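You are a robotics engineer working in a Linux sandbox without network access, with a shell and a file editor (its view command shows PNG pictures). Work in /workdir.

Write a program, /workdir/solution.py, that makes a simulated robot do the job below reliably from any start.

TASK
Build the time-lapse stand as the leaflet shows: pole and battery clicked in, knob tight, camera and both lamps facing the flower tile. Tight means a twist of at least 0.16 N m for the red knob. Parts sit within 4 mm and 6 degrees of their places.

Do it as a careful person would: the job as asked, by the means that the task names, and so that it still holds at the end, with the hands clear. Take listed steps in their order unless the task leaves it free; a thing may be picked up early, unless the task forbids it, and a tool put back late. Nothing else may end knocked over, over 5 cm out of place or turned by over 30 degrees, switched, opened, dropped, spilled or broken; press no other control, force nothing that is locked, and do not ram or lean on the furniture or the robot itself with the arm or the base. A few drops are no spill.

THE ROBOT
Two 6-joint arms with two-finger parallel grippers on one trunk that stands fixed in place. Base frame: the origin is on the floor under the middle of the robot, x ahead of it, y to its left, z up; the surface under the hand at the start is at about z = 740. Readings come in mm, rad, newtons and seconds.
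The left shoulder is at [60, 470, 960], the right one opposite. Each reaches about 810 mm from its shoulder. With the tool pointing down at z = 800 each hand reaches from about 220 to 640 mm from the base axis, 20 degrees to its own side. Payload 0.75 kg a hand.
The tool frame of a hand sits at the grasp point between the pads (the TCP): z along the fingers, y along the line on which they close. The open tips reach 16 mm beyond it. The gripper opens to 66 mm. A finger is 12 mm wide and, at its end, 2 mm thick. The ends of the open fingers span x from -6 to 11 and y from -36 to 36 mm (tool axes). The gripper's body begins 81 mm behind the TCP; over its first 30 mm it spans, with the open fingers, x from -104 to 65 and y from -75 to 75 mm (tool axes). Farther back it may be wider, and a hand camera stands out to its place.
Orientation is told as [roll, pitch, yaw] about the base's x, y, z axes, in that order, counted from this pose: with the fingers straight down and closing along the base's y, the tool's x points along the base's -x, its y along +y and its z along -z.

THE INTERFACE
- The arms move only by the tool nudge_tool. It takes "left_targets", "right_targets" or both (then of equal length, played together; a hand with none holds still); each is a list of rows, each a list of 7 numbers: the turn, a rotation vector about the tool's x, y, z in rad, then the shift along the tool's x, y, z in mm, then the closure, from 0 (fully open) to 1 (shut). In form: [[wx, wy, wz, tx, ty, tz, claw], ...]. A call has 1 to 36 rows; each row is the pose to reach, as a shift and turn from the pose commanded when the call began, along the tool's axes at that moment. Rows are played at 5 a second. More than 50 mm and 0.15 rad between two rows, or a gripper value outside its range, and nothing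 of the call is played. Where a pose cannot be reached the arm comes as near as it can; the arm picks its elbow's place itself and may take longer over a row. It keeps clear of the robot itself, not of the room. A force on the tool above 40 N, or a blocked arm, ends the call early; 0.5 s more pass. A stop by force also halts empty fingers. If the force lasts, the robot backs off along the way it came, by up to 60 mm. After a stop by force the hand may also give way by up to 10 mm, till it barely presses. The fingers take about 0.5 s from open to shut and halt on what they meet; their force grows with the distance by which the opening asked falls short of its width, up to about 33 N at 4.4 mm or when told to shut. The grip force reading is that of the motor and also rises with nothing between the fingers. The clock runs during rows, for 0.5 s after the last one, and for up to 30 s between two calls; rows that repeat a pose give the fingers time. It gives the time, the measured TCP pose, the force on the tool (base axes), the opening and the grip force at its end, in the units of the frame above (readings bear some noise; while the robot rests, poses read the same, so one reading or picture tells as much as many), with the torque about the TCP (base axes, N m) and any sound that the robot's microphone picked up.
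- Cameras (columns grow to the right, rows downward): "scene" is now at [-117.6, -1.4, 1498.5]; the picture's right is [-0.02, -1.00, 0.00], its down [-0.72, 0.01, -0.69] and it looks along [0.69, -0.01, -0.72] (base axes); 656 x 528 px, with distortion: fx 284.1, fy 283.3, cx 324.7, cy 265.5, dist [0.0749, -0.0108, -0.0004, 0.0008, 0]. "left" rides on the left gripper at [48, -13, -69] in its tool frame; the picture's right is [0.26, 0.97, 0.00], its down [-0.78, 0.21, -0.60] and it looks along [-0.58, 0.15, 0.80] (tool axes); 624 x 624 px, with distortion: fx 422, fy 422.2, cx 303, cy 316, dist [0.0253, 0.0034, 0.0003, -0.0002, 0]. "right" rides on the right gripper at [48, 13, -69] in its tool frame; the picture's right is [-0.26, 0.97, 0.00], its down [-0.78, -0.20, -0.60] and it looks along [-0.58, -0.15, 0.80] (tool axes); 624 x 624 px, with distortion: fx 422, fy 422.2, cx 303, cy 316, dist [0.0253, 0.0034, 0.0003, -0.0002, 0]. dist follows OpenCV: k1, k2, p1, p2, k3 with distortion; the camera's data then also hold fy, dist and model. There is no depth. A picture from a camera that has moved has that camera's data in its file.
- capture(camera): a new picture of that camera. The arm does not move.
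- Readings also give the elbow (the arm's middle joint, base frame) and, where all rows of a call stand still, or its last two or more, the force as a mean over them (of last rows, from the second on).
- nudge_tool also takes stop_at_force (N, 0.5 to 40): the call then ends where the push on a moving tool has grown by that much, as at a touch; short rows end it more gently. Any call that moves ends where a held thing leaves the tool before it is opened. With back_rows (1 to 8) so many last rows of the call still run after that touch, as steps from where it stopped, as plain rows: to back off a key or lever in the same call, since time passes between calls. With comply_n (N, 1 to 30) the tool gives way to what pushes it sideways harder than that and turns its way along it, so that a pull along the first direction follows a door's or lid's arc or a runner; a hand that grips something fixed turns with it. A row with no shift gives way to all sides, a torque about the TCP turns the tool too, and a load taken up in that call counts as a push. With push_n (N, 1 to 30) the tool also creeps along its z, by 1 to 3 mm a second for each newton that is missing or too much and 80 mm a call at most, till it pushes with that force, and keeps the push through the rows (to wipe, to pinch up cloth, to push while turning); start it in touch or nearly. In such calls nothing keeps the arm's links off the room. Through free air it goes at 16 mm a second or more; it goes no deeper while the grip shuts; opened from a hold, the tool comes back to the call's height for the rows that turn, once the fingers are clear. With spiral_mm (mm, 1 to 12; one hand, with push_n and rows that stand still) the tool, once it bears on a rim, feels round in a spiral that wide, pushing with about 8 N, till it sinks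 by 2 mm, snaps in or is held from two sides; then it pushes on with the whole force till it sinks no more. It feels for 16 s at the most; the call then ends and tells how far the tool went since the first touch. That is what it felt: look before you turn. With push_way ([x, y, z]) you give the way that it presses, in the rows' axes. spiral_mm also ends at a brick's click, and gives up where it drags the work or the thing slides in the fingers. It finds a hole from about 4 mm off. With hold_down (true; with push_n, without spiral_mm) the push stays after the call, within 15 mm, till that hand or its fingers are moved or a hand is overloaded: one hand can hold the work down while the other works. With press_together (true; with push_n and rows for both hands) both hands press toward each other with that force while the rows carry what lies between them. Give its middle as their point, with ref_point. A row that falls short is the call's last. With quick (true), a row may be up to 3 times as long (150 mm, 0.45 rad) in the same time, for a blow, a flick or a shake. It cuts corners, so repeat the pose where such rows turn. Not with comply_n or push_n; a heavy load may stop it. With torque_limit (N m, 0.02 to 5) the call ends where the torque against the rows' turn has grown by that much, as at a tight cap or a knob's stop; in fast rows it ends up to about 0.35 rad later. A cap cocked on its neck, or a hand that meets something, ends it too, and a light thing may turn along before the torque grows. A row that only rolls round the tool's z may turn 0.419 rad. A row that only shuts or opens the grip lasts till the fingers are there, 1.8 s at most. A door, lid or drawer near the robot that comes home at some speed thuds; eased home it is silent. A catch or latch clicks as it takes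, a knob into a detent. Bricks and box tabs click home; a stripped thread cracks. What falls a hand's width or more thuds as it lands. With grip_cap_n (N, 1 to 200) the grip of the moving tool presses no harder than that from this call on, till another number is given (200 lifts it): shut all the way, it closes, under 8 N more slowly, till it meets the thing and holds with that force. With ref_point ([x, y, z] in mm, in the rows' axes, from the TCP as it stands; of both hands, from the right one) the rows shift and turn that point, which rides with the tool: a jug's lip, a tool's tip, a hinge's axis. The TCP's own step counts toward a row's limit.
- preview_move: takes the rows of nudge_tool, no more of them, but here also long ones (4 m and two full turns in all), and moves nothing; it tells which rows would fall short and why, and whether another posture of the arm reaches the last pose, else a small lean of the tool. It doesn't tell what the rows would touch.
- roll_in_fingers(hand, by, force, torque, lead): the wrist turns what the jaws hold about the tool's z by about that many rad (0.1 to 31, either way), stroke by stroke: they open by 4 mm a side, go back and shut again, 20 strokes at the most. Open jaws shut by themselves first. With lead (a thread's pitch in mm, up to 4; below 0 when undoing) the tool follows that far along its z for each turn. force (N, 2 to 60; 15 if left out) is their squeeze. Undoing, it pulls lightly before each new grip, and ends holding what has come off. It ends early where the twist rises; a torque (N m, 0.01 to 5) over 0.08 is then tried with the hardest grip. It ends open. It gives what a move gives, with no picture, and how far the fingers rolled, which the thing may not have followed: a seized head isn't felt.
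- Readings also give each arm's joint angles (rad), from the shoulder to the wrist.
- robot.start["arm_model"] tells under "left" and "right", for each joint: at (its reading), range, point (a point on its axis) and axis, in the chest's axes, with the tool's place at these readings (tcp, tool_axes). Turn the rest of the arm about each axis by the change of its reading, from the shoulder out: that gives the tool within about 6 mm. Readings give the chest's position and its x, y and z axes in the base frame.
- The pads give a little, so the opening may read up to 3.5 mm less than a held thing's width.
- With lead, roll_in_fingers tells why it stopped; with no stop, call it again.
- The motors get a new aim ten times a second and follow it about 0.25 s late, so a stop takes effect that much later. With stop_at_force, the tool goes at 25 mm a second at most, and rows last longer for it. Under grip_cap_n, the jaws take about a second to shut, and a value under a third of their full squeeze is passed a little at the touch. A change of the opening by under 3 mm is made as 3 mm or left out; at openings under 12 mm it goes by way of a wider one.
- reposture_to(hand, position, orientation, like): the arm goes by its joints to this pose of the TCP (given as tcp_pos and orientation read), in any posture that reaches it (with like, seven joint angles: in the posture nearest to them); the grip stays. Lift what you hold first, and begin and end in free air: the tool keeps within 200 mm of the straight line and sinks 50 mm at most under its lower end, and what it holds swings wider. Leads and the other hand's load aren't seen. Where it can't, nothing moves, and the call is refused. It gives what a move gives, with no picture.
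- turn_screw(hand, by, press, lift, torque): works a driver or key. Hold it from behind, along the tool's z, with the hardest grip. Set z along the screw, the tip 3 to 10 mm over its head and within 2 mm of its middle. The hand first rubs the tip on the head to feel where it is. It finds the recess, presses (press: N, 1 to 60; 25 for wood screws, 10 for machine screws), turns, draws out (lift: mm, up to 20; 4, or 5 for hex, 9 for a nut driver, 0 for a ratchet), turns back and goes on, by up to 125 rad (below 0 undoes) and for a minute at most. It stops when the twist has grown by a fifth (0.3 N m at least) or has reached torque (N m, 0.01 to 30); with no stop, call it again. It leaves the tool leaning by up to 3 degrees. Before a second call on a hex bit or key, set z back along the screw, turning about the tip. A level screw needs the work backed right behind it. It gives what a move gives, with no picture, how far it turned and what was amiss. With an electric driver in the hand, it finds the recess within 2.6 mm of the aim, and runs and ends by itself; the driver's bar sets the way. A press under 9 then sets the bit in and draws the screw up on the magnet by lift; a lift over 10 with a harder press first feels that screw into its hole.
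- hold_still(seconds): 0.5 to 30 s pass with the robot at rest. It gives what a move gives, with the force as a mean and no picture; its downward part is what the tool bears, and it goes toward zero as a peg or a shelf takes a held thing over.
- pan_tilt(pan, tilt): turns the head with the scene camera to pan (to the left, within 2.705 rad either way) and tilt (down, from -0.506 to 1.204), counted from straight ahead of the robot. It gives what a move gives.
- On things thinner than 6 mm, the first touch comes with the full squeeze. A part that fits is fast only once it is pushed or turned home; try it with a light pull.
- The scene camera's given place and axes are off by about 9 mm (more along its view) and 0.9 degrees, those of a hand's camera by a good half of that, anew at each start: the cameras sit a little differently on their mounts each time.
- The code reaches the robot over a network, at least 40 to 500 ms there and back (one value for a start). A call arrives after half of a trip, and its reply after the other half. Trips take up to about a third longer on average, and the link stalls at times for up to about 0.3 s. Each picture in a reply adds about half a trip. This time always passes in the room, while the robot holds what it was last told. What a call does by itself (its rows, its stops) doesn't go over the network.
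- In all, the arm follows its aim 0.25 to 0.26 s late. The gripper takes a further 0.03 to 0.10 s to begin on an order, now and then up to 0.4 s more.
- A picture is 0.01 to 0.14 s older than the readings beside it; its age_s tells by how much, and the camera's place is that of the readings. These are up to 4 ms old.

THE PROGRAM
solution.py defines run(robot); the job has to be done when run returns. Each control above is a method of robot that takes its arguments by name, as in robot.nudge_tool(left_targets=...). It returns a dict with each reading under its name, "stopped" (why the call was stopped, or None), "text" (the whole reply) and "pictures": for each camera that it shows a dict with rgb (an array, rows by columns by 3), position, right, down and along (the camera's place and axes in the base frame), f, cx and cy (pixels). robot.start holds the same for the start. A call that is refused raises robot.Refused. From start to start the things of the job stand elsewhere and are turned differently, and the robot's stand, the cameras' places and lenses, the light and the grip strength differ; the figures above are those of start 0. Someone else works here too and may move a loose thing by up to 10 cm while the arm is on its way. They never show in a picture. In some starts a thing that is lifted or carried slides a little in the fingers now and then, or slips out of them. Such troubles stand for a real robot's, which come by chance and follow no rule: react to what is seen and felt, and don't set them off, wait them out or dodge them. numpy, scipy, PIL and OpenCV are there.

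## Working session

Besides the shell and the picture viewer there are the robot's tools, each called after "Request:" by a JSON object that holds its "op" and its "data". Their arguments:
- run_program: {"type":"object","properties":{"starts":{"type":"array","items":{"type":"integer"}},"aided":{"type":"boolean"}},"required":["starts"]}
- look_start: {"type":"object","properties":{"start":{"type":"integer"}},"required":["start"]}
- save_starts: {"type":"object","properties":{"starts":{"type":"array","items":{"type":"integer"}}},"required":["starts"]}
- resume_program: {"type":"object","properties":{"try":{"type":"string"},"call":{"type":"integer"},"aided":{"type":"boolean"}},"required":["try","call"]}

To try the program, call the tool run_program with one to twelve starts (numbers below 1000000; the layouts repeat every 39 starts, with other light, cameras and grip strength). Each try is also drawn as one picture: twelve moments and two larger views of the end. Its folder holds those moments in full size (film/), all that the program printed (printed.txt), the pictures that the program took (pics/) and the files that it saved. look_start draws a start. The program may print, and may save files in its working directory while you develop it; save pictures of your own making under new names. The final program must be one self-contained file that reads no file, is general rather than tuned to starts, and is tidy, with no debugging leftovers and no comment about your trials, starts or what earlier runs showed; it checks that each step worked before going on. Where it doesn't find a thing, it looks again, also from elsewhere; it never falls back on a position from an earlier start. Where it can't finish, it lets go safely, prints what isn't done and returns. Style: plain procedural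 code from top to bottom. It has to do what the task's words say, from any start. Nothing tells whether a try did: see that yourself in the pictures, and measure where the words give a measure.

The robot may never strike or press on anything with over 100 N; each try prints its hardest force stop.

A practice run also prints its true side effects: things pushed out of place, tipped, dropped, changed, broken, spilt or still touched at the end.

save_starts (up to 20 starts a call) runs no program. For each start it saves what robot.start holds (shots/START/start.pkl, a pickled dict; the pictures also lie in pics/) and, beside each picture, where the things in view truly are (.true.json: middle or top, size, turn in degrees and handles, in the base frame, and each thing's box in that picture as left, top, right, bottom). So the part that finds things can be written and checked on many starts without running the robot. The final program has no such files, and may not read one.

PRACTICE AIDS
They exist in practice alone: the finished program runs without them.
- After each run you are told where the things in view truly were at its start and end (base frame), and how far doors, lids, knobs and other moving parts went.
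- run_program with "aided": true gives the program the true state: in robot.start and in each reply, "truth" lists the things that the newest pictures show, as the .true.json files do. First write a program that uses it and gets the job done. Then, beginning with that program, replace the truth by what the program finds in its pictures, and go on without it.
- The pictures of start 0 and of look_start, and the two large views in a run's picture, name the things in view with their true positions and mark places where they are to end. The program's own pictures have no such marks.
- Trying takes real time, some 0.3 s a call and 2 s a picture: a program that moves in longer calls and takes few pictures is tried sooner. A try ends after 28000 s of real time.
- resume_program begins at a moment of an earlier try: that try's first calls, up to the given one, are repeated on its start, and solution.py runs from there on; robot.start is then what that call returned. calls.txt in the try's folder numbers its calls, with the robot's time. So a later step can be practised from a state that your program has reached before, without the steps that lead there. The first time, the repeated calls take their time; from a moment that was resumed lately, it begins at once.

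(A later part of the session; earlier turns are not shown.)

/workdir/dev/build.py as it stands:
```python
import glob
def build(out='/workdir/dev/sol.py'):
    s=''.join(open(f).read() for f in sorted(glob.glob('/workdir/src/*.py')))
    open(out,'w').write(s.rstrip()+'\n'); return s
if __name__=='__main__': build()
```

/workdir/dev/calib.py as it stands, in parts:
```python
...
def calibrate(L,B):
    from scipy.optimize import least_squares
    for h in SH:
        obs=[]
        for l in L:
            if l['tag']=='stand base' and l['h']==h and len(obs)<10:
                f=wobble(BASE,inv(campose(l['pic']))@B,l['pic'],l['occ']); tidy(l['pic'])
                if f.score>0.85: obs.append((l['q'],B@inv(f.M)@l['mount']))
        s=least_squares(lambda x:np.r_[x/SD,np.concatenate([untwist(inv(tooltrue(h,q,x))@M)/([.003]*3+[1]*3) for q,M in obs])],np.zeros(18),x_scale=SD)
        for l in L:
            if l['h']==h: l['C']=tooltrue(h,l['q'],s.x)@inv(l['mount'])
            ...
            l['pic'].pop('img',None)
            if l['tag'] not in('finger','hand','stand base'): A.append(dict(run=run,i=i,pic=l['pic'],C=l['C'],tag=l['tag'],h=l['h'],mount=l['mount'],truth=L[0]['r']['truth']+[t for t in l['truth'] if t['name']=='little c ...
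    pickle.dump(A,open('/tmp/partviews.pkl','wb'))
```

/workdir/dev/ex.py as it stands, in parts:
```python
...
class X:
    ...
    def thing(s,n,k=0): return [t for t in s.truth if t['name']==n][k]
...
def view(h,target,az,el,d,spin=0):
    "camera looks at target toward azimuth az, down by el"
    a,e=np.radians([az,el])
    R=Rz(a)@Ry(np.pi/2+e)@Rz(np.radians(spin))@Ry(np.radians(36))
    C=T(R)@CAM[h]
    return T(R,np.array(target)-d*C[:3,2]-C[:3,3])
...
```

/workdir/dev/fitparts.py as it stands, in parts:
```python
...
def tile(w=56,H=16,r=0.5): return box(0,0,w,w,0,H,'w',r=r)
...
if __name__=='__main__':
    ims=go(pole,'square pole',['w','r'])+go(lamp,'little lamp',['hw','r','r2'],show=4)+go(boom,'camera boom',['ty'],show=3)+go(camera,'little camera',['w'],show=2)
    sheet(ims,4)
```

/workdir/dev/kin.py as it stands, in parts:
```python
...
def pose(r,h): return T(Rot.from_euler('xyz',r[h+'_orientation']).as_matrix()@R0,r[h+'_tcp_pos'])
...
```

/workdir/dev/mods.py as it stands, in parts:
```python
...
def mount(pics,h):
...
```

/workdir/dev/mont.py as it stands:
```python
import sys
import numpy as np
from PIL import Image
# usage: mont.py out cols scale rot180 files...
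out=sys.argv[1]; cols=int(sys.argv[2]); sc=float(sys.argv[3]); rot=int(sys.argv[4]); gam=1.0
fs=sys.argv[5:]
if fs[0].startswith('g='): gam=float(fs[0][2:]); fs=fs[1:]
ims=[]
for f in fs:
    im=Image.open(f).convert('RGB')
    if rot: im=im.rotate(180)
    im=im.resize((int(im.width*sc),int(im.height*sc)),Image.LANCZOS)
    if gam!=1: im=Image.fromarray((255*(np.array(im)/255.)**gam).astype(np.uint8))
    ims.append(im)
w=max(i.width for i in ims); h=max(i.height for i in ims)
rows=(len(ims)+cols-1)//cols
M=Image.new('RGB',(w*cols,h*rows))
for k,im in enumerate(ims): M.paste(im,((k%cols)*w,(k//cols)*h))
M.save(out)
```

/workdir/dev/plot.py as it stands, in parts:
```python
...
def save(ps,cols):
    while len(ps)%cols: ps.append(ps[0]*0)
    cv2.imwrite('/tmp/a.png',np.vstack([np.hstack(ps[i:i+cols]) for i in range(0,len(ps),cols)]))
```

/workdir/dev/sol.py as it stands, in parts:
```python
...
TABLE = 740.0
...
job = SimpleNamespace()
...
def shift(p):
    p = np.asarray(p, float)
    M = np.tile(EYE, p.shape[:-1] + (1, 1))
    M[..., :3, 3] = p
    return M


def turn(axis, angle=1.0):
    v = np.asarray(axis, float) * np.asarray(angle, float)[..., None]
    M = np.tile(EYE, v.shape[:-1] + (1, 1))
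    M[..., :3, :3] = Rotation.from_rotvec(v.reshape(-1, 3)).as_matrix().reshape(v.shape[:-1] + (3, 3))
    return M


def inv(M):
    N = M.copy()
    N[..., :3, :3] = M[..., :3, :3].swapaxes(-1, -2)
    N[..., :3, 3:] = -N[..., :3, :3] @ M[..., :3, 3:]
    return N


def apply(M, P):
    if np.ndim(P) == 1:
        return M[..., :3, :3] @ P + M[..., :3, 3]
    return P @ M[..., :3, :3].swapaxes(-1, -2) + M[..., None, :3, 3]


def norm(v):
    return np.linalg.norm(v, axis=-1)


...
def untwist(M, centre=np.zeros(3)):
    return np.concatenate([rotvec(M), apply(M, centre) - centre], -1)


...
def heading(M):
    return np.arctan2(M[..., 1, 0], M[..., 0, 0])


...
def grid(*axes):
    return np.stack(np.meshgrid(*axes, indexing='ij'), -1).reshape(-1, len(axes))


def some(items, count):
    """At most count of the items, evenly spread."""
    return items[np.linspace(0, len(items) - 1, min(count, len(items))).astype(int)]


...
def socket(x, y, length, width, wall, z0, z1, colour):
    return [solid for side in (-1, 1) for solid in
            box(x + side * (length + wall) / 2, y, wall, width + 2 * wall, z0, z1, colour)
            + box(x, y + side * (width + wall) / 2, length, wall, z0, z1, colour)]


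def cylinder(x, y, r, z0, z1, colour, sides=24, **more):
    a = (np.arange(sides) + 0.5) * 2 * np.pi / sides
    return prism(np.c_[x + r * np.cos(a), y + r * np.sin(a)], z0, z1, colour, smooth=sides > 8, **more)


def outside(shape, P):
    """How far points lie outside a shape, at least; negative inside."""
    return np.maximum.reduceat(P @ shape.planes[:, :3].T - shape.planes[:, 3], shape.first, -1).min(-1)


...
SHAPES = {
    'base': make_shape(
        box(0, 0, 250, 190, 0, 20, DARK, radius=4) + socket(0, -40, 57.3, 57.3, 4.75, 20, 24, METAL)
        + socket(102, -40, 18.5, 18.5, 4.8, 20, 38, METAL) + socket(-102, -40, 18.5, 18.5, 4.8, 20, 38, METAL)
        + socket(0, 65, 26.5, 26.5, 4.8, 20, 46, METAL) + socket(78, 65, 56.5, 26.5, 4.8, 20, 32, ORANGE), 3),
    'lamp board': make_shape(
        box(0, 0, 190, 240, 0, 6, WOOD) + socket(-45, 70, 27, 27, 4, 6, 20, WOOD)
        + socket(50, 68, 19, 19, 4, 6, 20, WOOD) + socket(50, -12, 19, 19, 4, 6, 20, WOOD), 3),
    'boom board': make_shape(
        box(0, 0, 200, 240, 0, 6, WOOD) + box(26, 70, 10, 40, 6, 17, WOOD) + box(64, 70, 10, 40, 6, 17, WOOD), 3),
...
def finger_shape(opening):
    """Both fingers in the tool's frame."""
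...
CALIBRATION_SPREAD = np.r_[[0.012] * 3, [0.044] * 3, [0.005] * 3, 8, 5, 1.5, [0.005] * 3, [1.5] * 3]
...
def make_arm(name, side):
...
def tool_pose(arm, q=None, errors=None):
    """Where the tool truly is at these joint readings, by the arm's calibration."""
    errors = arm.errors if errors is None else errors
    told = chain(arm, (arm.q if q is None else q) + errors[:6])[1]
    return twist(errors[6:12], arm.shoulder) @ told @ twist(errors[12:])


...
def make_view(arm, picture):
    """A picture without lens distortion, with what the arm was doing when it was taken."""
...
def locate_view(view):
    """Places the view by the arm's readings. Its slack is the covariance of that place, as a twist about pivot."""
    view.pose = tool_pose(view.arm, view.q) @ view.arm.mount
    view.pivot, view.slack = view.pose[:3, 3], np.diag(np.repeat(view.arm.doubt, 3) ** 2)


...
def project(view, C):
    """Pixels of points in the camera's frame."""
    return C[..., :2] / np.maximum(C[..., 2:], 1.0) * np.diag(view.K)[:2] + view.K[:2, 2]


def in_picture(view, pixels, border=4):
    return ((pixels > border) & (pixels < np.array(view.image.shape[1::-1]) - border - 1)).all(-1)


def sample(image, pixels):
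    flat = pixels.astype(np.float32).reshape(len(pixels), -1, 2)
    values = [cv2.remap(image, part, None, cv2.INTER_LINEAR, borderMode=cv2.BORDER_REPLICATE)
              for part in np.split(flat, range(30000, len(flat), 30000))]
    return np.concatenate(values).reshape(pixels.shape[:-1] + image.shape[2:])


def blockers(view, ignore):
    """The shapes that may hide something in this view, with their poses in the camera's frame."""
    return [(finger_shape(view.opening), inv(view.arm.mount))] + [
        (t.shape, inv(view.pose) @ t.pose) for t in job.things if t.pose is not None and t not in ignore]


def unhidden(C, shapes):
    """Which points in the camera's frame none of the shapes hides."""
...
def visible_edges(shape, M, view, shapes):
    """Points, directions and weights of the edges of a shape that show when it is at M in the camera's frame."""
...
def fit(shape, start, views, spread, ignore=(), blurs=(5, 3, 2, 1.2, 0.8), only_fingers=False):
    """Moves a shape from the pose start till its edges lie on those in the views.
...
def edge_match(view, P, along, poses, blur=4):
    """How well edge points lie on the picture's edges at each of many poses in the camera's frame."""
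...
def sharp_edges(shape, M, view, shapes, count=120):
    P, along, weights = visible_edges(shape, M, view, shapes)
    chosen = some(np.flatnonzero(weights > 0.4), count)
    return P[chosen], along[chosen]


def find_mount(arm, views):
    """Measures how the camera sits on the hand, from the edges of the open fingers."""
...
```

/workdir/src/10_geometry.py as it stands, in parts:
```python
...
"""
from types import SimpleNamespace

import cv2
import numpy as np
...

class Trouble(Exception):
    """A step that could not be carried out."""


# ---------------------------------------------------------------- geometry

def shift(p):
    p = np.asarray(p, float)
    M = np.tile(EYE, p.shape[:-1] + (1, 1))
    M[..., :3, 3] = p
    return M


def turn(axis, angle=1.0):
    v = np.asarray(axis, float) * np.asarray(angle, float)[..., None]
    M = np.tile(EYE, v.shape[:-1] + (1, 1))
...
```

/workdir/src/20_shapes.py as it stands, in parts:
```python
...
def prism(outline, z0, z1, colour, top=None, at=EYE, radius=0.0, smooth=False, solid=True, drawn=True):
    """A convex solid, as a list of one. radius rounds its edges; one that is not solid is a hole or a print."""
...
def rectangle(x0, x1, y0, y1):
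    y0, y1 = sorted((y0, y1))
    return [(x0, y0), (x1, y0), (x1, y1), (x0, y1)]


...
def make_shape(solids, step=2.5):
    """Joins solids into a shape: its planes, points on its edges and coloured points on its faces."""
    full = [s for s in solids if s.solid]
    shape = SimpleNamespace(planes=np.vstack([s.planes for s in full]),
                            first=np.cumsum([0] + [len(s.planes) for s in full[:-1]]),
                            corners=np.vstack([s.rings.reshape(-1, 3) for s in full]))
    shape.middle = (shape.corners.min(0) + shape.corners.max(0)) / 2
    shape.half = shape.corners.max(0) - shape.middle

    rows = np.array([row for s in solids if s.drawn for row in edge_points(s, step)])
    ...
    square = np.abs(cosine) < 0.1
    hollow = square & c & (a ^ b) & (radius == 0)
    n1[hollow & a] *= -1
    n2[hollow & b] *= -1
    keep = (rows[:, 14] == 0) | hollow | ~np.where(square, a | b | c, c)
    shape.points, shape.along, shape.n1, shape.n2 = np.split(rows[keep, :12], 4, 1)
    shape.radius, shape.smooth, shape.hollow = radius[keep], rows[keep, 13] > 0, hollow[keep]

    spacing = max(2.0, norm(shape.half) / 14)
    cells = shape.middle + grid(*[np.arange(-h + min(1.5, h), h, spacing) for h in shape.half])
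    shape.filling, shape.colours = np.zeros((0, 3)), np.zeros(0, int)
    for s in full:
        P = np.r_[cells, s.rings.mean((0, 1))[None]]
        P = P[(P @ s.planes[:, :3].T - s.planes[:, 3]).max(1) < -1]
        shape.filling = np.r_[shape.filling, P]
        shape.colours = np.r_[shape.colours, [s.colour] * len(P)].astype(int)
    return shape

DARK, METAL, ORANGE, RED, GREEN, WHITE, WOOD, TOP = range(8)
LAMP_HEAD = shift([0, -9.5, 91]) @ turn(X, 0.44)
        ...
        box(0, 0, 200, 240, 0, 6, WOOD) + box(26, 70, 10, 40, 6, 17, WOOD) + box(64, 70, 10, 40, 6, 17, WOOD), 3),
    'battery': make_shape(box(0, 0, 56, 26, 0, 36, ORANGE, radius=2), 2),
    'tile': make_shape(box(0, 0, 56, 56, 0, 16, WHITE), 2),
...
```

```bash
cd /workdir
cat > src/60_finding.py <<'E'
# ---------------------------------------------------------------- calibrating the arms

def sight(view, thing, wide):
    """Fits a known thing in one view whose own place is in doubt by up to wide rad."""
    local = inv(view.pose) @ thing.pose
    P, along = sharp_edges(thing.shape, local, view, blockers(view, [thing])[:1])
    if len(P) < 20:
        return None
    steps = np.arange(-wide, wide + 1e-6, 0.012)
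    turns = grid(steps, steps, np.linspace(-0.7, 0.7, 5) * wide)
    match = edge_match(view, P, along, turn(turns) @ local)
    fits = []
    for _ in range(3):
        best = turns[match.argmax()]
        match[norm(turns - best) < 0.03] = -1
        loose = SimpleNamespace(**{**vars(view), 'pose': view.pose @ turn(-best),
                                   'slack': np.diag(np.repeat([0.05, 20.0], 3) ** 2)})
        result = fit(thing.shape, thing.pose, [loose], [1e-4] * 6, [thing], (7, 5, 3, 2, 1.2, 0.8))
        fits.append((result.score * result.amount ** 0.3, result.score, inv(loose.pose) @ result.parts[0].pose))
        if result.score > 0.85:
            break
    _, score, local = max(fits, key=lambda f: f[0])
    return SimpleNamespace(q=view.q, local=local, score=score)


def on_table(x, y, angle):
    return shift([x, y, TABLE]) @ turn(Z, angle)


def calibrate(base):
    """Finds both arms' errors and the base's pose from all sightings of the base."""
    def misses(x):
        out = [x[3:] / np.tile(CALIBRATION_SPREAD, 2)]
        for arm, errors in zip(job.arms, x[3:].reshape(2, -1)):
            if arm.sightings:
                cameras = tool_pose(arm, np.array([s.q for s in arm.sightings]), errors) @ arm.mount
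                seen = cameras @ np.array([s.local for s in arm.sightings])
                out.append((untwist(inv(on_table(*x[:3])) @ seen) / np.repeat([0.004, 1.2], 3)).ravel())
        return np.concatenate(out)

    start = np.r_[base.pose[:2, 3], heading(base.pose), job.arms[0].errors, job.arms[1].errors]
    scale = np.r_[5, 5, 0.01, np.tile(CALIBRATION_SPREAD, 2)]
    x = least_squares(misses, start, x_scale=scale, loss='soft_l1', f_scale=2.5).x
    base.pose = on_table(*x[:3])
    for arm, errors in zip(job.arms, x[3:].reshape(2, -1)):
        arm.errors = errors
        arm.goal = tool_pose(arm, arm.aim)
        arm.doubt = (0.005, 1.5) if len(arm.sightings) > 3 else (0.03, 6.0)


E
cat > dev/data.py <<'E'
import sys,glob,json,pickle,os; sys.path.insert(0,'/workdir/dev')
import build; build.build()
from sol import *
import sol
np.set_printoptions(precision=2,suppress=True,linewidth=180)
RUNS=sorted(glob.glob('/workdir/runs/01[234]_start*'),key=lambda r:int(r.split('start')[1]))
NAMES={'stand base':'base','flower tile':'tile','camera boom':'boom','counterweight':'weight','little camera':'camera','little lamp':'lamp','orange battery':'battery','square pole':'pole','red knob':'knob','pole and lamp board':'lamp board','boom and camera board':'boom board','camera stand leaflet':'leaflet'}
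def picture(f):
    p=json.load(open(f[:-4]+'.json')); p['rgb']=cv2.imread(f)[:,:,::-1].copy(); return p
def true_pose(t,sg=1):
    k=NAMES[t['name']]
    return shift(t['centre'])@turn(Z,np.radians(t['yaw']))@turn(X,sg*np.radians(t['tilt']))@shift(-SHAPES[k].middle)
def begin(run):
    s=int(run.split('start')[1]); st=pickle.load(open(f'/workdir/shots/{s%39}/start.pkl','rb'))
    job.reading,job.random,job.things=st,np.random.default_rng(0),[]
    job.floor,job.back=925,610
    job.arms=[make_arm('left',1),make_arm('right',-1)]
def load(run,cal=True):
    begin(run); L=json.load(open(run+'/log.json'))
    fs=[f for f in sorted(glob.glob(run+'/pics/*.png')) if '/000_' not in f]
    if cal:
        c=pickle.load(open(run+'/cal.pkl','rb'))
        for a in job.arms: a.mount,a.errors=c[a.name]; a.doubt=(0.005,1.5)
    V=[]
    for f,l in zip(fs,L['log']):
        v=make_view(job.arms[l['arm']=='right'],picture(f)); v.tag=l['tag']; V.append(v)
    T=[]
    for n,ts in L['truth'].items():
        for t in ts:
            if not any(u['name']==n and np.abs(np.subtract(u['centre'],t['centre'])).max()<4 for u in T): T.append(t)
    return V,T,(c if cal else None)
def draw(view,items,crop=None,size=400,gamma=0.6):
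    im=np.clip(255*(view.image/200.)**gamma,0,255).astype(np.uint8); H,W=im.shape[:2]
    pts=[]
    for s,M in items:
        l=inv(view.pose)@M; pts.append(project(view,apply(l,visible_edges(s,l,view,[(finger_shape(view.opening),inv(view.arm.mount))])[0])))
    x0,y0,s=0,0,max(H,W)
    if crop is not None and len(pts[0]):
        a,b=pts[0].min(0),pts[0].max(0); s=(b-a).max()+2*crop; x0,y0=(a+b)/2-s/2
    k=size/s
    im=cv2.warpAffine(im,np.array([[k,0,-k*x0],[0,k,-k*y0]]),(size,size),flags=cv2.INTER_CUBIC)
    for j,p in enumerate(pts):
        for u,v in p: cv2.circle(im,(int((u-x0)*k*16),int((v-y0)*k*16)),12,[(0,255,0),(255,0,255),(0,255,255),(255,255,0),(255,0,0),(0,0,255)][j%6],-1,cv2.LINE_AA,4)
    return im[::-1,::-1].copy()
def sheet(ims,cols,out='/tmp/a.png'):
    ims=list(ims)
    while len(ims)%cols: ims.append(0*ims[0])
    cv2.imwrite(out,np.vstack([np.hstack(ims[i:i+cols]) for i in range(0,len(ims),cols)])[:,:,::-1])
E
cat > dev/calall.py <<'E'
from data import *
import time
for run in RUNS[int(sys.argv[1])::2]:
    t0=time.time(); V,T,_=load(run,False); tb=[t for t in T if t['name']=='stand base'][0]
    base=SimpleNamespace(shape=SHAPES['base'],pose=true_pose(tb)); job.things=[base]; out=''
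    for arm in job.arms:
        vs=[v for v in V if v.arm is arm]
        sc=find_mount(arm,[v for v in vs if v.tag in('rest','middle')]); m1=arm.mount
        sc2=find_mount(arm,[v for v in vs if v.tag in('far','near','leaflet')]); out+=' mount %.2f %.2f d %s'%(sc,sc2,untwist(inv(m1)@arm.mount)[3:].round(1)); ss=[]
        for v in vs:
            if v.tag in('middle','base'):
                locate_view(v); s=sight(v,base,0.13 if len(arm.sightings)<3 else 0.05); ss.append(s.score); v.maps.clear()
                if s.score>0.75: arm.sightings.append(s); calibrate(base)
        out+=' min %.2f n%d'%(min(ss),len(arm.sightings))
    res=np.array([untwist(inv(base.pose)@tool_pose(a,s.q)@a.mount@s.local) for a in job.arms for s in a.sightings])
    print(run[-7:],out,'res',np.degrees(res[:,:3].std()).round(2),res[:,3:].std().round(2),'base err',untwist(inv(true_pose(tb))@base.pose)[2:5]*[57,1,1],'%.0fs'%(time.time()-t0),flush=True)
    pickle.dump({**{a.name:(a.mount,a.errors) for a in job.arms},'base':base.pose},open(run+'/cal.pkl','wb'))
E
cd dev; export OMP_NUM_THREADS=1 OPENBLAS_NUM_THREADS=1; python calall.py 0 > /tmp/c0.txt 2>&1 & sleep 2; python calall.py 1 > /tmp/c1.txt 2>&1; wait; cat /tmp/c0.txt /tmp/c1.txt | sed 's/  */ /g'
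```

```text
_start0 mount 0.93 0.92 d [-0. 0. 0.] min 0.86 n7 mount 0.86 0.89 d [-0.2 0.1 -0.1] min 0.88 n7 res 0.06 0.23 base err [-0.05 1.14 -4.81] 12s
_start3 mount 0.89 0.91 d [-0. 0.1 -0. ] min 0.92 n7 mount 0.91 0.91 d [-0. -0. 0.] min 0.89 n7 res 0.07 0.26 base err [-0.41 1.83 -1.79] 12s
_start7 mount 0.92 0.93 d [ 0.1 0. -0. ] min 0.93 n7 mount 0.91 0.93 d [-0. 0. 0.] min 0.91 n7 res 0.07 0.26 base err [ 1.22 -0.03 10.21] 12s
_start9 mount 0.95 0.95 d [ 0. -0. 0.] min 0.93 n7 mount 0.90 0.90 d [ 0.1 -0. 0. ] min 0.90 n7 res 0.05 0.23 base err [-0.18 2.84 1.69] 12s
start11 mount 0.90 0.93 d [ 0. 0.1 -0. ] min 0.91 n7 mount 0.90 0.93 d [ 0. 0. -0.] min 0.90 n7 res 0.04 0.15 base err [-0.55 2.02 -2.19] 12s
start13 mount 0.92 0.91 d [-0. 0. -0.] min 0.91 n7 mount 0.90 0.92 d [-0. -0. 0.] min 0.92 n7 res 0.04 0.19 base err [ 0.31 2.43 -1.7 ] 12s
start17 mount 0.91 0.93 d [ 0. 0.1 -0. ] min 0.89 n7 mount 0.92 0.90 d [-0. 0. -0.] min 0.92 n7 res 0.06 0.31 base err [ 0.29 2.1 -1.91] 11s
start21 mount 0.92 0.94 d [ 0. -0. 0.] min 0.91 n7 mount 0.91 0.92 d [-0.1 -0. -0. ] min 0.91 n7 res 0.06 0.33 base err [-0.11 4.24 -6.48] 10s
start23 mount 0.90 0.92 d [-0.1 0. -0. ] min 0.89 n7 mount 0.88 0.88 d [0.1 0. 0. ] min 0.85 n7 res 0.14 0.64 base err [ 1.02 -8.09 6.59] 11s
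start26 mount 0.90 0.91 d [ 0.1 -0. -0. ] min 0.92 n7 mount 0.91 0.92 d [-0. -0. 0.] min 0.92 n7 res 0.06 0.22 base err [-0.24 -3.88 -0.87] 12s
start32 mount 0.90 0.90 d [ 0.1 0.1 -0.1] min 0.92 n7 mount 0.91 0.91 d [-0.1 -0. -0. ] min 0.91 n7 res 0.06 0.22 base err [-0.13 6.23 0.57] 12s
start36 mount 0.86 0.88 d [ 0. 0.1 -0. ] min 0.92 n7 mount 0.89 0.94 d [-0. 0.1 0. ] min 0.91 n7 res 0.05 0.23 base err [-0.2 -1.84 0.44] 12s
start38 mount 0.90 0.88 d [-0. 0. 0.] min 0.91 n7 mount 0.93 0.96 d [ 0.1 -0. 0. ] min 0.91 n7 res 0.06 0.3 base err [-0.35 5.62 -1.96] 11s
_start1 mount 0.90 0.93 d [-0. -0.1 0. ] min 0.92 n7 mount 0.92 0.90 d [-0. 0.1 -0.1] min 0.91 n7 res 0.05 0.23 base err [-0.24 -1.73 -2.06] 12s
_start5 mount 0.94 0.94 d [ 0. 0. -0.] min 0.93 n7 mount 0.87 0.88 d [-0.1 0. -0. ] min 0.89 n7 res 0.04 0.22 base err [-0.16 3.04 4.94] 12s
_start8 mount 0.86 0.88 d [-0.1 -0.1 0. ] min 0.91 n7 mount 0.92 0.89 d [0. 0. 0.] min 0.91 n7 res 0.04 0.21 base err [0.36 2.07 6.55] 12s
start10 mount 0.87 0.88 d [0.1 0. 0. ] min 0.90 n7 mount 0.91 0.89 d [-0. 0.1 -0. ] min 0.92 n7 res 0.03 0.21 base err [-0.34 -1.63 1.58] 12s
start12 mount 0.88 0.87 d [ 0.1 0. -0. ] min 0.93 n7 mount 0.92 0.91 d [-0.1 0. -0. ] min 0.93 n7 res 0.05 0.19 base err [ 0.3 -2.07 1.49] 12s
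start15 mount 0.91 0.89 d [-0.1 0. -0. ] min 0.88 n7 mount 0.93 0.90 d [-0.1 0. -0. ] min 0.93 n7 res 0.04 0.22 base err [ 0.09 -0.62 3. ] 12s
start20 mount 0.92 0.92 d [0. 0. 0.] min 0.92 n7 mount 0.90 0.88 d [ 0. 0.1 -0. ] min 0.90 n7 res 0.06 0.26 base err [-0.1 -0.17 -8.12] 11s
start22 mount 0.93 0.94 d [ 0. 0. -0.] min 0.93 n7 mount 0.89 0.89 d [-0. -0.1 0.1] min 0.89 n7 res 0.06 0.3 base err [0.14 3.02 3.51] 10s
start25 mount 0.92 0.94 d [-0. -0.1 0. ] min 0.89 n7 mount 0.91 0.94 d [-0.1 0. -0. ] min 0.90 n7 res 0.04 0.2 base err [-0.38 1.47 -2.21] 11s
start29 mount 0.90 0.91 d [0. 0.1 0. ] min 0.92 n7 mount 0.94 0.89 d [-0. 0. -0.] min 0.92 n7 res 0.05 0.22 base err [-0.57 6.48 3.1 ] 12s
start33 mount 0.95 0.95 d [ 0. 0. -0.] min 0.88 n7 mount 0.91 0.91 d [-0. 0. 0.] min 0.90 n7 res 0.09 0.25 base err [ 0.02 3.53 -0.9 ] 12s
start37 mount 0.88 0.90 d [ 0. 0.1 -0. ] min 0.93 n7 mount 0.92 0.88 d [-0.1 0. -0. ] min 0.92 n7 res 0.07 0.27 base err [ 1.29 -0.28 -11.3 ] 11s
```

```bash
cd /workdir/dev; cat > colstat.py <<'E'
from data import *
rows=[]
for run in RUNS:
    V,T,c=load(run); G=c['base']@inv(true_pose([t for t in T if t['name']=='stand base'][0]))
    job.things=[SimpleNamespace(name=NAMES[t['name']],shape=SHAPES[NAMES[t['name']]],pose=G@true_pose(t)) for t in T if 'leaflet' not in t['name']]
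    for vi,v in enumerate(V):
        small=cv2.blur(v.image,(3,3))
        def add(name,P,ign):
            C=apply(inv(v.pose),P); px=project(v,C); ok=in_picture(v,px)&(C[:,2]>50)&unhidden(C,blockers(v,ign))
            if ok.sum()>20: rows.append((run,vi,v.arm.name,name,sample(small,px[ok]),np.median(small.reshape(-1,3),0)))
        for t in job.things:
            s=t.shape; P=s.filling[(outside(s,s.filling)<-2.5)&(s.colours==np.bincount(s.colours).argmax())]
            if t.name=='tile': P=np.array([[x,y,16] for x in (-23,-21,-19,19,21,23) for y in (-23,-21,-19,19,21,23)])
            if len(P): add(t.name,apply(t.pose,some(P,60)),[t])
        add('table',np.c_[grid(np.arange(320,590,25),np.arange(-500,500,25)),[740]*440],[])
pickle.dump(rows,open('/tmp/col.pkl','wb'))
E
python colstat.py; python - <<'E'
import pickle,numpy as np,cv2
np.set_printoptions(precision=2,suppress=True,linewidth=180)
R=pickle.load(open('/tmp/col.pkl','rb'))
tab={(r[0],r[1]):np.median(r[4],0) for r in R if r[3]=='table'}
T=np.array(list(tab.values())); print('table',np.percentile(T[:,1],[1,10,50,90,99]),np.percentile(np.log(T[:,0]/T[:,1]),[1,10,50,90,99]),np.percentile(np.log(T[:,2]/T[:,1]),[1,10,50,90,99]))
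runs=sorted(set(r[0] for r in R))
for run in runs[:4]: print([int(v[1]) for k,v in tab.items() if k[0]==run])
im=np.full((500,1400,3),255,np.uint8)
col={'base':(0,0,0),'lamp':(90,90,90),'boom':(60,0,60),'battery':(0,130,255),'knob':(0,0,255),'camera':(0,170,0),'tile':(255,0,255),'pole':(255,0,0),'weight':(255,200,0),'lamp board':(60,160,200),'boom board':(60,160,200),'table':(200,160,160)}
for n in col:
    L=np.vstack([np.log((r[4]+2)/(tab[r[0],r[1]]+2)) for r in R if r[3]==n and (r[0],r[1]) in tab]); f=np.c_[L[:,0]-L[:,1],L[:,2]-L[:,1],L[:,1]]
    print('%-10s'%n,*[np.percentile(f[:,i],[10,25,50,75,90]) for i in range(3)])
    for a in f[np.random.default_rng(0).integers(len(f),size=1200)]:
        cv2.circle(im,(int(200+a[0]*330),int(100-a[1]*330)),1,col[n],-1); cv2.circle(im,(int(900+a[0]*330),int(170-a[2]*170)),1,col[n],-1)
cv2.imwrite('/tmp/a.png',im)
E
```

```text
Traceback (most recent call last):
  File "/workdir/dev/colstat.py", line 14, in <module>
    if len(P): add(t.name,apply(t.pose,some(P,60)),[t])
               ~~~^^^^^^^^^^^^^^^^^^^^^^^^^^^^^^^^^^^^^
  File "/workdir/dev/colstat.py", line 9, in add
    C=apply(inv(v.pose),P); px=project(v,C); ok=in_picture(v,px)&(C[:,2]>50)&unhidden(C,blockers(v,ign))
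                                                                                        ~~~~~~~~^^^^^^^
  File "/workdir/dev/sol.py", line 578, in blockers
    (t.shape, inv(view.pose) @ t.pose) for t in job.things if t.pose is not None and t not in ignore]
                                                                                     ^^^^^^^^^^^^^^^
ValueError: The truth value of an array with more than one element is ambiguous. Use a.any() or a.all()
Traceback (most recent call last):
  File "<stdin>", line 3, in <module>
FileNotFoundError: [Errno 2] No such file or directory: '/tmp/col.pkl'
```

View /tmp/a.png

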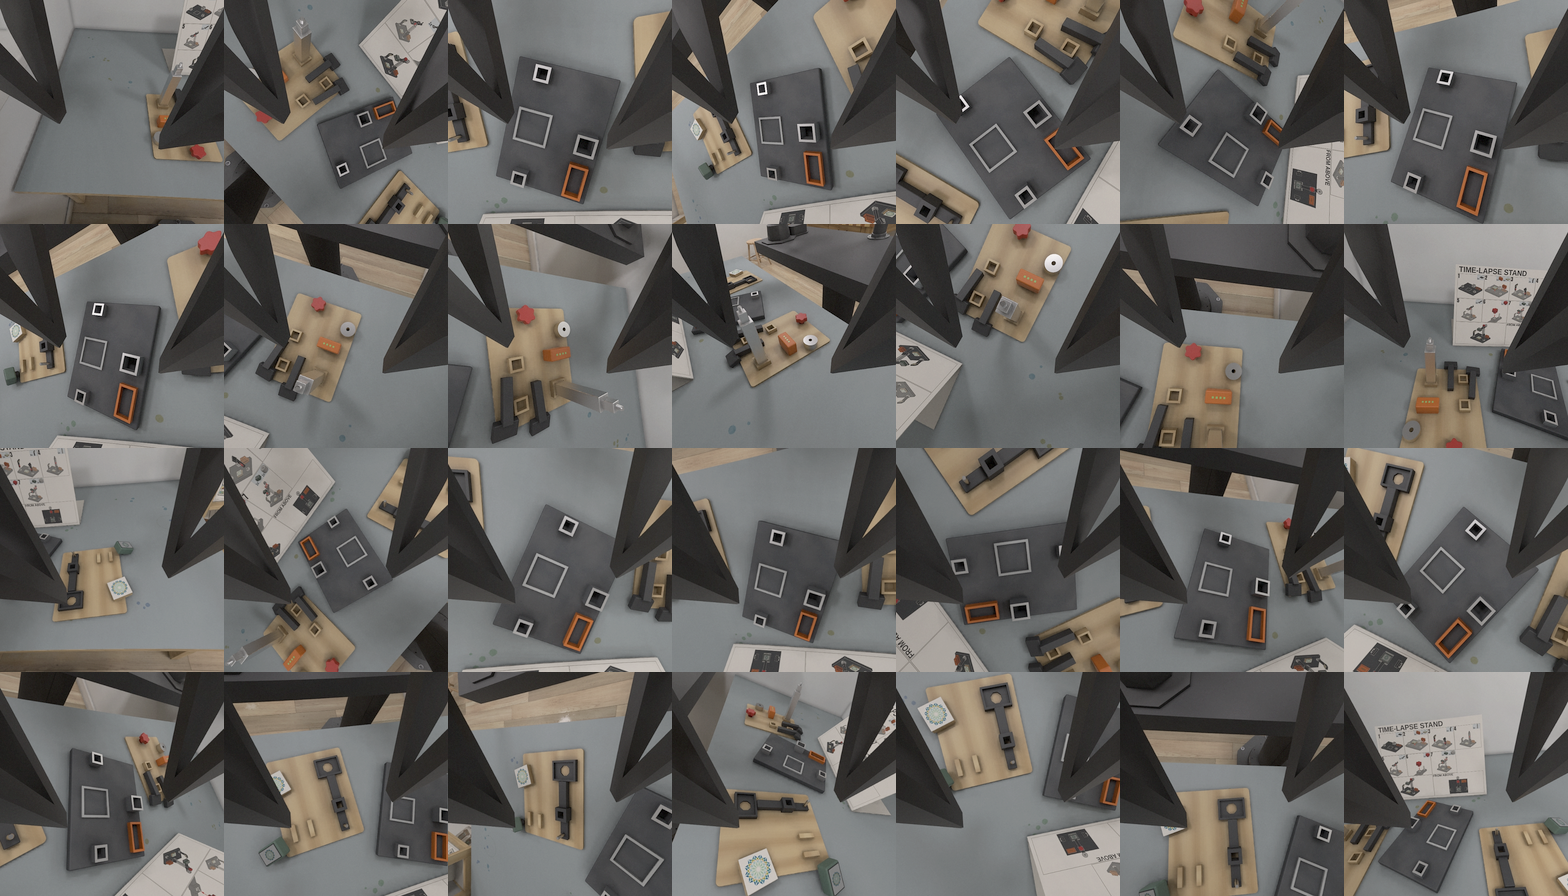

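```bash
cd /workdir; sed -i 's/SimpleNamespace(/Record(/g' src/*.py dev/calall.py dev/colstat.py; python - <<'E'
s=open('src/10_geometry.py').read()
s=s.replace("from types import SimpleNamespace\n\n","").replace("""job = Record()


class Trouble(Exception):
    \"\"\"A step that could not be carried out.\"\"\"
""","""

class Trouble(Exception):
    \"\"\"A step that could not be carried out.\"\"\"


class Record:
    \"\"\"Named values.\"\"\"

    def __init__(self, **values):
        vars(self).update(values)


job = Record()
""")
open('src/10_geometry.py','w').write(s)
E
cd dev; python colstat.py && python - <<'E'
import pickle,numpy as np,cv2
np.set_printoptions(precision=2,suppress=True,linewidth=180)
R=pickle.load(open('/tmp/col.pkl','rb'))
tab={(r[0],r[1]):np.median(r[4],0) for r in R if r[3]=='table'}
T=np.array(list(tab.values())); print('table',np.percentile(T[:,1],[1,10,50,90,99]),np.percentile(np.log(T[:,0]/T[:,1]),[1,10,50,90,99]),np.percentile(np.log(T[:,2]/T[:,1]),[1,10,50,90,99]))
runs=sorted(set(r[0] for r in R))
for run in runs[:4]: print([int(v[1]) for k,v in tab.items() if k[0]==run])
im=np.full((500,1400,3),255,np.uint8)
col={'base':(0,0,0),'lamp':(90,90,90),'boom':(60,0,60),'battery':(0,130,255),'knob':(0,0,255),'camera':(0,170,0),'tile':(255,0,255),'pole':(255,0,0),'weight':(255,200,0),'lamp board':(60,160,200),'boom board':(60,160,200),'table':(200,160,160)}
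for n in col:
    L=np.vstack([np.log((r[4]+2)/(tab[r[0],r[1]]+2)) for r in R if r[3]==n and (r[0],r[1]) in tab]); f=np.c_[L[:,0]-L[:,1],L[:,2]-L[:,1],L[:,1]]
    print('%-10s'%n,*[np.percentile(f[:,i],[10,25,50,75,90]) for i in range(3)])
    for a in f[np.random.default_rng(0).integers(len(f),size=1200)]:
        cv2.circle(im,(int(200+a[0]*330),int(100-a[1]*330)),1,col[n],-1); cv2.circle(im,(int(900+a[0]*330),int(170-a[2]*170)),1,col[n],-1)
cv2.imwrite('/tmp/b.png',im)
E
```

```text
table [ 66.53  78.98  94.3  112.15 126.16] [-0.12 -0.08 -0.05 -0.02  0.01] [-0.03  0.    0.03  0.06  0.09]
[87, 83, 100, 100, 97, 81, 95, 97, 95, 82, 99, 95, 91, 83, 94, 84, 104, 96, 87, 85, 104, 92, 100, 95, 94, 101, 94, 91]
[99, 101, 103, 109, 87, 102, 95, 83, 105, 94, 110, 94, 102, 101, 94, 86, 82, 97, 74, 82, 83, 83, 102, 94, 97, 98, 93, 93]
[99, 94, 98, 101, 108, 121, 113, 108, 106, 104, 114, 112, 110, 97, 96, 91, 96, 94, 94, 90, 90, 100, 89, 90, 109, 97, 101, 95]
[88, 94, 92, 87, 85, 80, 84, 100, 85, 83, 87, 87, 85, 82, 126, 108, 98, 105, 95, 105, 94, 103, 118, 111, 115, 126, 115, 116]
base       [0.02 0.03 0.04 0.05 0.07] [-0.02  0.01  0.02  0.03  0.04] [-1.06 -0.89 -0.76 -0.64 -0.46]
lamp       [0.03 0.05 0.06 0.07 0.1 ] [-0.06 -0.02 -0.    0.01  0.02] [-1.48 -1.25 -1.01 -0.83 -0.68]
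boom       [0.04 0.05 0.06 0.07 0.1 ] [-0.04 -0.01  0.    0.01  0.02] [-1.65 -1.22 -0.98 -0.82 -0.68]
battery    [0.66 0.71 0.75 0.78 0.81] [-0.97 -0.84 -0.72 -0.62 -0.52] [-0.78 -0.51 -0.35 -0.26 -0.18]
knob       [0.92 1.04 1.16 1.26 1.31] [-0.16 -0.13 -0.1  -0.07 -0.05] [-1.28 -1.   -0.86 -0.69 -0.55]
camera     [-0.17 -0.14 -0.07  0.02  0.04] [-0.16 -0.13 -0.08 -0.02 -0.01] [-0.83 -0.62 -0.35 -0.11  0.03]
tile       [0.07 0.07 0.08 0.08 0.09] [-0.06 -0.06 -0.05 -0.05 -0.04] [0.32 0.41 0.49 0.57 0.62]
pole       [0.06 0.09 0.19 0.23 0.28] [-0.33 -0.3  -0.2  -0.06 -0.02] [-0.39 -0.28 -0.18 -0.07  0.02]
weight     [0.05 0.06 0.07 0.1  0.21] [-0.29 -0.07 -0.03 -0.02 -0.01] [-0.44 -0.22 -0.03  0.22  0.45]Traceback (most recent call last):
  File "<stdin>", line 11, in <module>
    return _nx.concatenate(arrs, 0, dtype=dtype, casting=casting)
           ~~~~~~~~~~~~~~~^^^^^^^^^^^^^^^^^^^^^^^^^^^^^^^^^^^^^^^
ValueError: need at least one array to concatenate
```

```bash
cd /workdir; python - <<'E'
s=open('src/20_shapes.py').read()
a=s.index("    spacing = max(2.0"); b=s.index("DARK, METAL")
s=s[:a]+'''    cells = shape.middle + (2 * np.random.default_rng(0).random((6000, 3)) - 1) * shape.half
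    depth = np.maximum.reduceat(cells @ shape.planes[:, :3].T - shape.planes[:, 3], shape.first, 1)
    colours = np.array([s.colour for s in full])[depth.argmin(1)]
    filling = [(c, cells[(colours == c) & (depth.min(1) < -1)]) for c in set(colours) - {NONE}]
    total = sum(len(P) ** 0.5 for c, P in filling)
    shape.filling = [(c, P[:int(90 * len(P) ** 0.5 / total) + 1]) for c, P in filling if len(P)]
    shape.colour = max(filling, key=lambda f: len(f[1]))[0]
    return shape


'''+s[b:]
s=s.replace("DARK, METAL, ORANGE, RED, GREEN, WHITE, WOOD, TOP = range(8)","DARK, METAL, ORANGE, RED, GREEN, WHITE, WOOD, PAPER, TOP, NONE = range(10)")
s=s.replace("""    shape = Record(planes=np.vstack([s.planes for s in full]),
                            first=np.cumsum([0] + [len(s.planes) for s in full[:-1]]),
                            corners=np.vstack([s.rings.reshape(-1, 3) for s in full]))""","""    shape = Record(solids=full, planes=np.vstack([s.planes for s in full]),
                   first=np.cumsum([0] + [len(s.planes) for s in full[:-1]]),
                   corners=np.vstack([s.rings.reshape(-1, 3) for s in full]))""")
s=s.replace("""    'battery': make_shape""","""    'leaflet': make_shape(
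        prism(rectangle(-210, 210, -96, -90), 0, 265, PAPER, top=rectangle(-210, 210, -3, 3))
        + prism(rectangle(-209, 209, -90, 96), 0, 264, NONE, top=rectangle(-209, 209, 3, 5), drawn=False), 4),
    'battery': make_shape""")
s=s.replace("its planes, points on its edges and coloured points on its faces","its planes, points on its edges and coloured points inside it")
open('src/20_shapes.py','w').write(s)
E
cat > /tmp/l.py <<'E'
import sys; sys.path.insert(0,'/workdir/dev')
from data import *
ims=[]
for run in [RUNS[0],RUNS[2]]:
    V,T,c=load(run); G=c['base']@inv(true_pose([t for t in T if t['name']=='stand base'][0]))
    it=[(SHAPES[NAMES[t['name']]],G@true_pose(t)) for t in T if 'leaflet' in t['name'] or 'board' in t['name']]
    ims+=[draw(v,it,size=500) for v in V if v.tag in('leaflet','side')][2::2]
sheet(ims,3)
E
python /tmp/l.py
```

```text
(no output)
```

View /tmp/a.png

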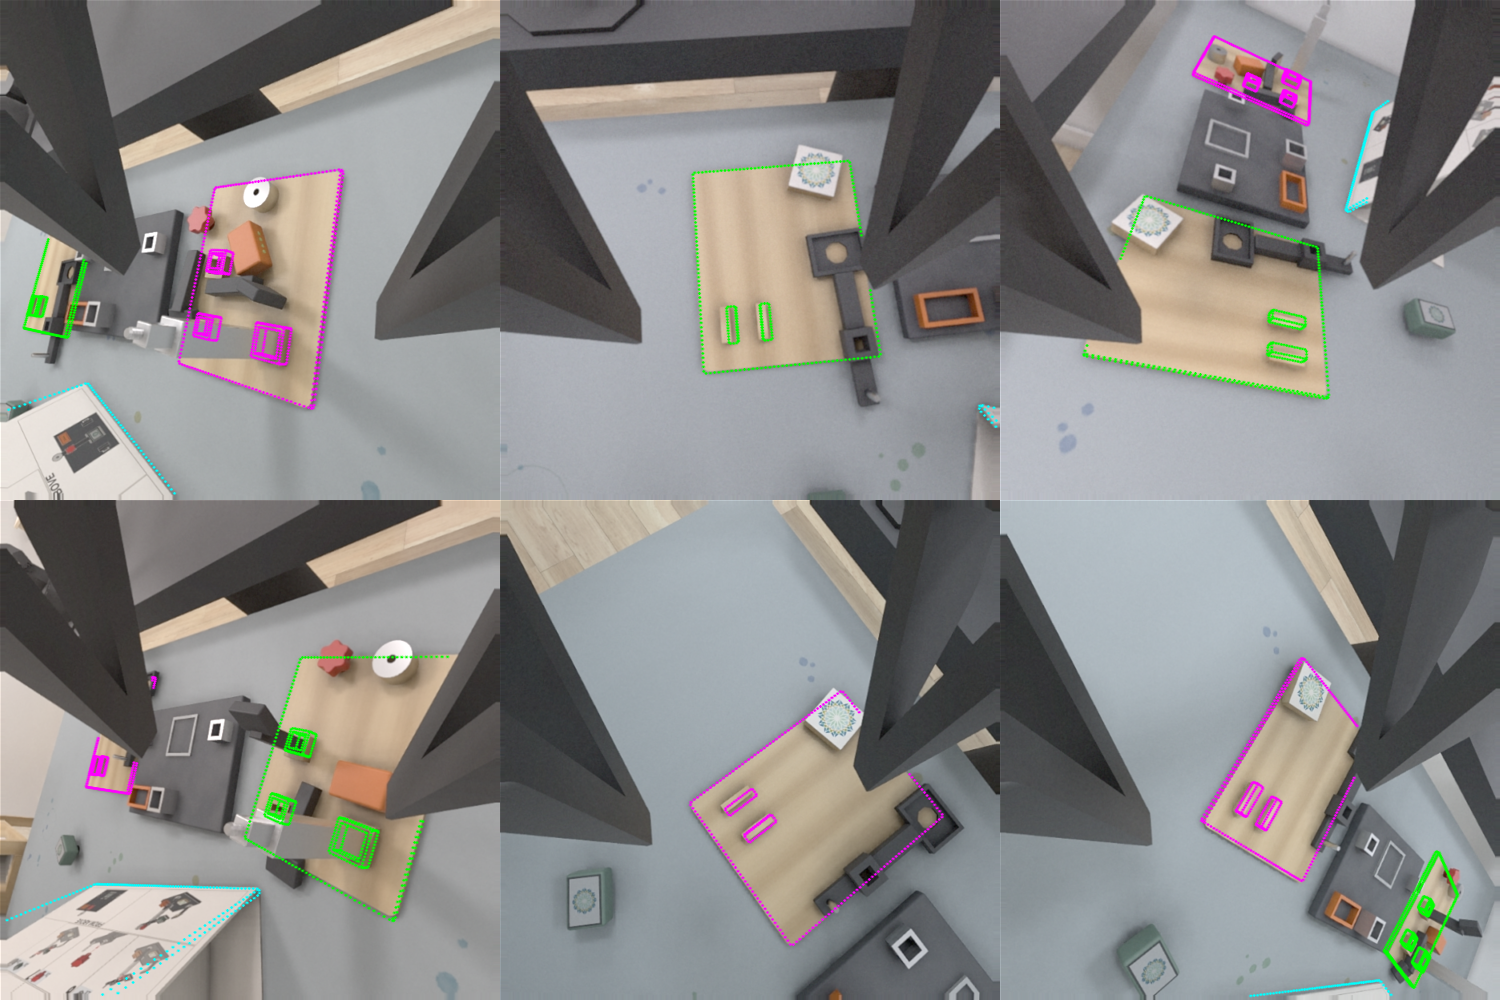

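```bash
cd /workdir/dev; cat > tune.py <<'E'
from data import *
def tune(build,par,cases,steps=(2,1,.5),blurs=(2,1.2,1.2),spread=[.03]*3+[4]*3,scale={}):
    def score(p,upd=False):
        s=make_shape(build(**p),2); tot=0
        for c in cases:
            job.things=c.things; f=fit(s,c.pose,c.views,spread,blurs=(5,3)+blurs if upd else blurs); tot+=f.score
            if upd: c.pose=f.pose
        return tot/len(cases)
    for st in steps:
        score(par,True); best=score(par)
        for k in par:
            for sg in (1,-1):
                while True:
                    p={**par,k:par[k]+sg*st*scale.get(k,1)}; v=score(p)
                    if v<=best+1e-4: break
                    par,best=p,v
    print({k:round(v,2) for k,v in par.items()},round(best,3),flush=True); return make_shape(build(**par),2)
def cases(name,runs,tags,n=3):
    out=[]
    for run in runs:
        V,T,c=load(run); G=c['base']@inv(true_pose([t for t in T if t['name']=='stand base'][0]))
        th=[Record(shape=SHAPES[NAMES[t['name']]],pose=G@true_pose(t)) for t in T if NAMES[t['name']]!=name and not t['tilt'] and 'leaf' not in t['name']]
        for t in T:
            if NAMES[t['name']]==name and not t['tilt']:
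                M=G@true_pose(t); job.things=th; f=fit(SHAPES[name],M,[v for v in V if v.tag in tags],[.03]*3+[4]*3)
                out.append(Record(pose=M,things=th,views=[p.view for p in sorted(f.parts,key=lambda p:-p.amount/norm(p.view.pose[:3,3]-M[:3,3]))[:n]]))
    return out
if __name__=='__main__':
    ims=[]
    def go(name,build,par,runs,tags,**k):
        cs=cases(name,[RUNS[i] for i in runs],tags); s=tune(build,par,cs,**k)
        for c in cs[:2]: ims.append(draw(c.views[0],[(s,fit(s,c.pose,c.views,[.03]*3+[4]*3).parts[0].pose)],8,400))
    if sys.argv[1]=='0':
      go('leaflet',lambda ty,H,W:prism(rectangle(-W,W,-96,-93),0,H,PAPER,top=rectangle(-W,W,ty,ty+3)),dict(ty=45,H=265,W=210),[0,2,4],('leaflet','far'),steps=(8,4,2),blurs=(6,4),spread=[.003,.003,.02,4,4,1])
      go('camera',lambda z0,z1,r,lr,bw,bd,bh:box(0,0,56,40,z0,z1,GREEN,radius=r)+cylinder(0,0,lr,0,z0+1,DARK)+box(0,0,bw,bd,z1-1,z1+max(bh,.2),NONE),dict(z0=10,z1=36,r=3,lr=10.5,bw=48,bd=32,bh=1),[0,1,2,6,10,12],('side','far'))
    else:
      go('lamp board',lambda px,py,pi,w,ph,lx,l1,l2,li,lh:box(0,0,190,240,0,6,WOOD)+socket(px,py,pi,pi,w,6,ph,WOOD)+socket(lx,l1,li,li,w,6,lh,WOOD)+socket(lx,l2,li,li,w,6,lh,WOOD),dict(px=-45,py=70,pi=27,w=4,ph=20,lx=50,l1=68,l2=-12,li=19,lh=20),[5,7,9,20],('side','far','near'),steps=(1,.5))
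      go('boom board',lambda x1,x2,y,w,l,h:box(0,0,200,240,0,6,WOOD)+box(x1,y,w,l,6,h,WOOD)+box(x2,y,w,l,6,h,WOOD),dict(x1=26,x2=64,y=70,w=10,l=40,h=17),[0,1,2],('side','far','near'),steps=(1,.5))
    sheet(ims,4,'/tmp/t%s.png'%sys.argv[1])
E
export OMP_NUM_THREADS=1 OPENBLAS_NUM_THREADS=1; python tune.py 0 & sleep 2; python tune.py 1; wait; python mont.py /tmp/a.png 1 1 0 /tmp/t0.png /tmp/t1.png
```

```text
{'ty': 53, 'H': 261, 'W': 212} 0.946
{'z0': 10, 'z1': 36, 'r': 3, 'lr': 8.5, 'bw': 46, 'bd': 30, 'bh': 1} 0.868
{'px': -45, 'py': 70.5, 'pi': 26.5, 'w': 5, 'ph': 20, 'lx': 50, 'l1': 71.0, 'l2': -10, 'li': 19, 'lh': 20} 0.721
{'x1': 30, 'x2': 71, 'y': 70.0, 'w': 10, 'l': 39, 'h': 16.5} 0.896
```

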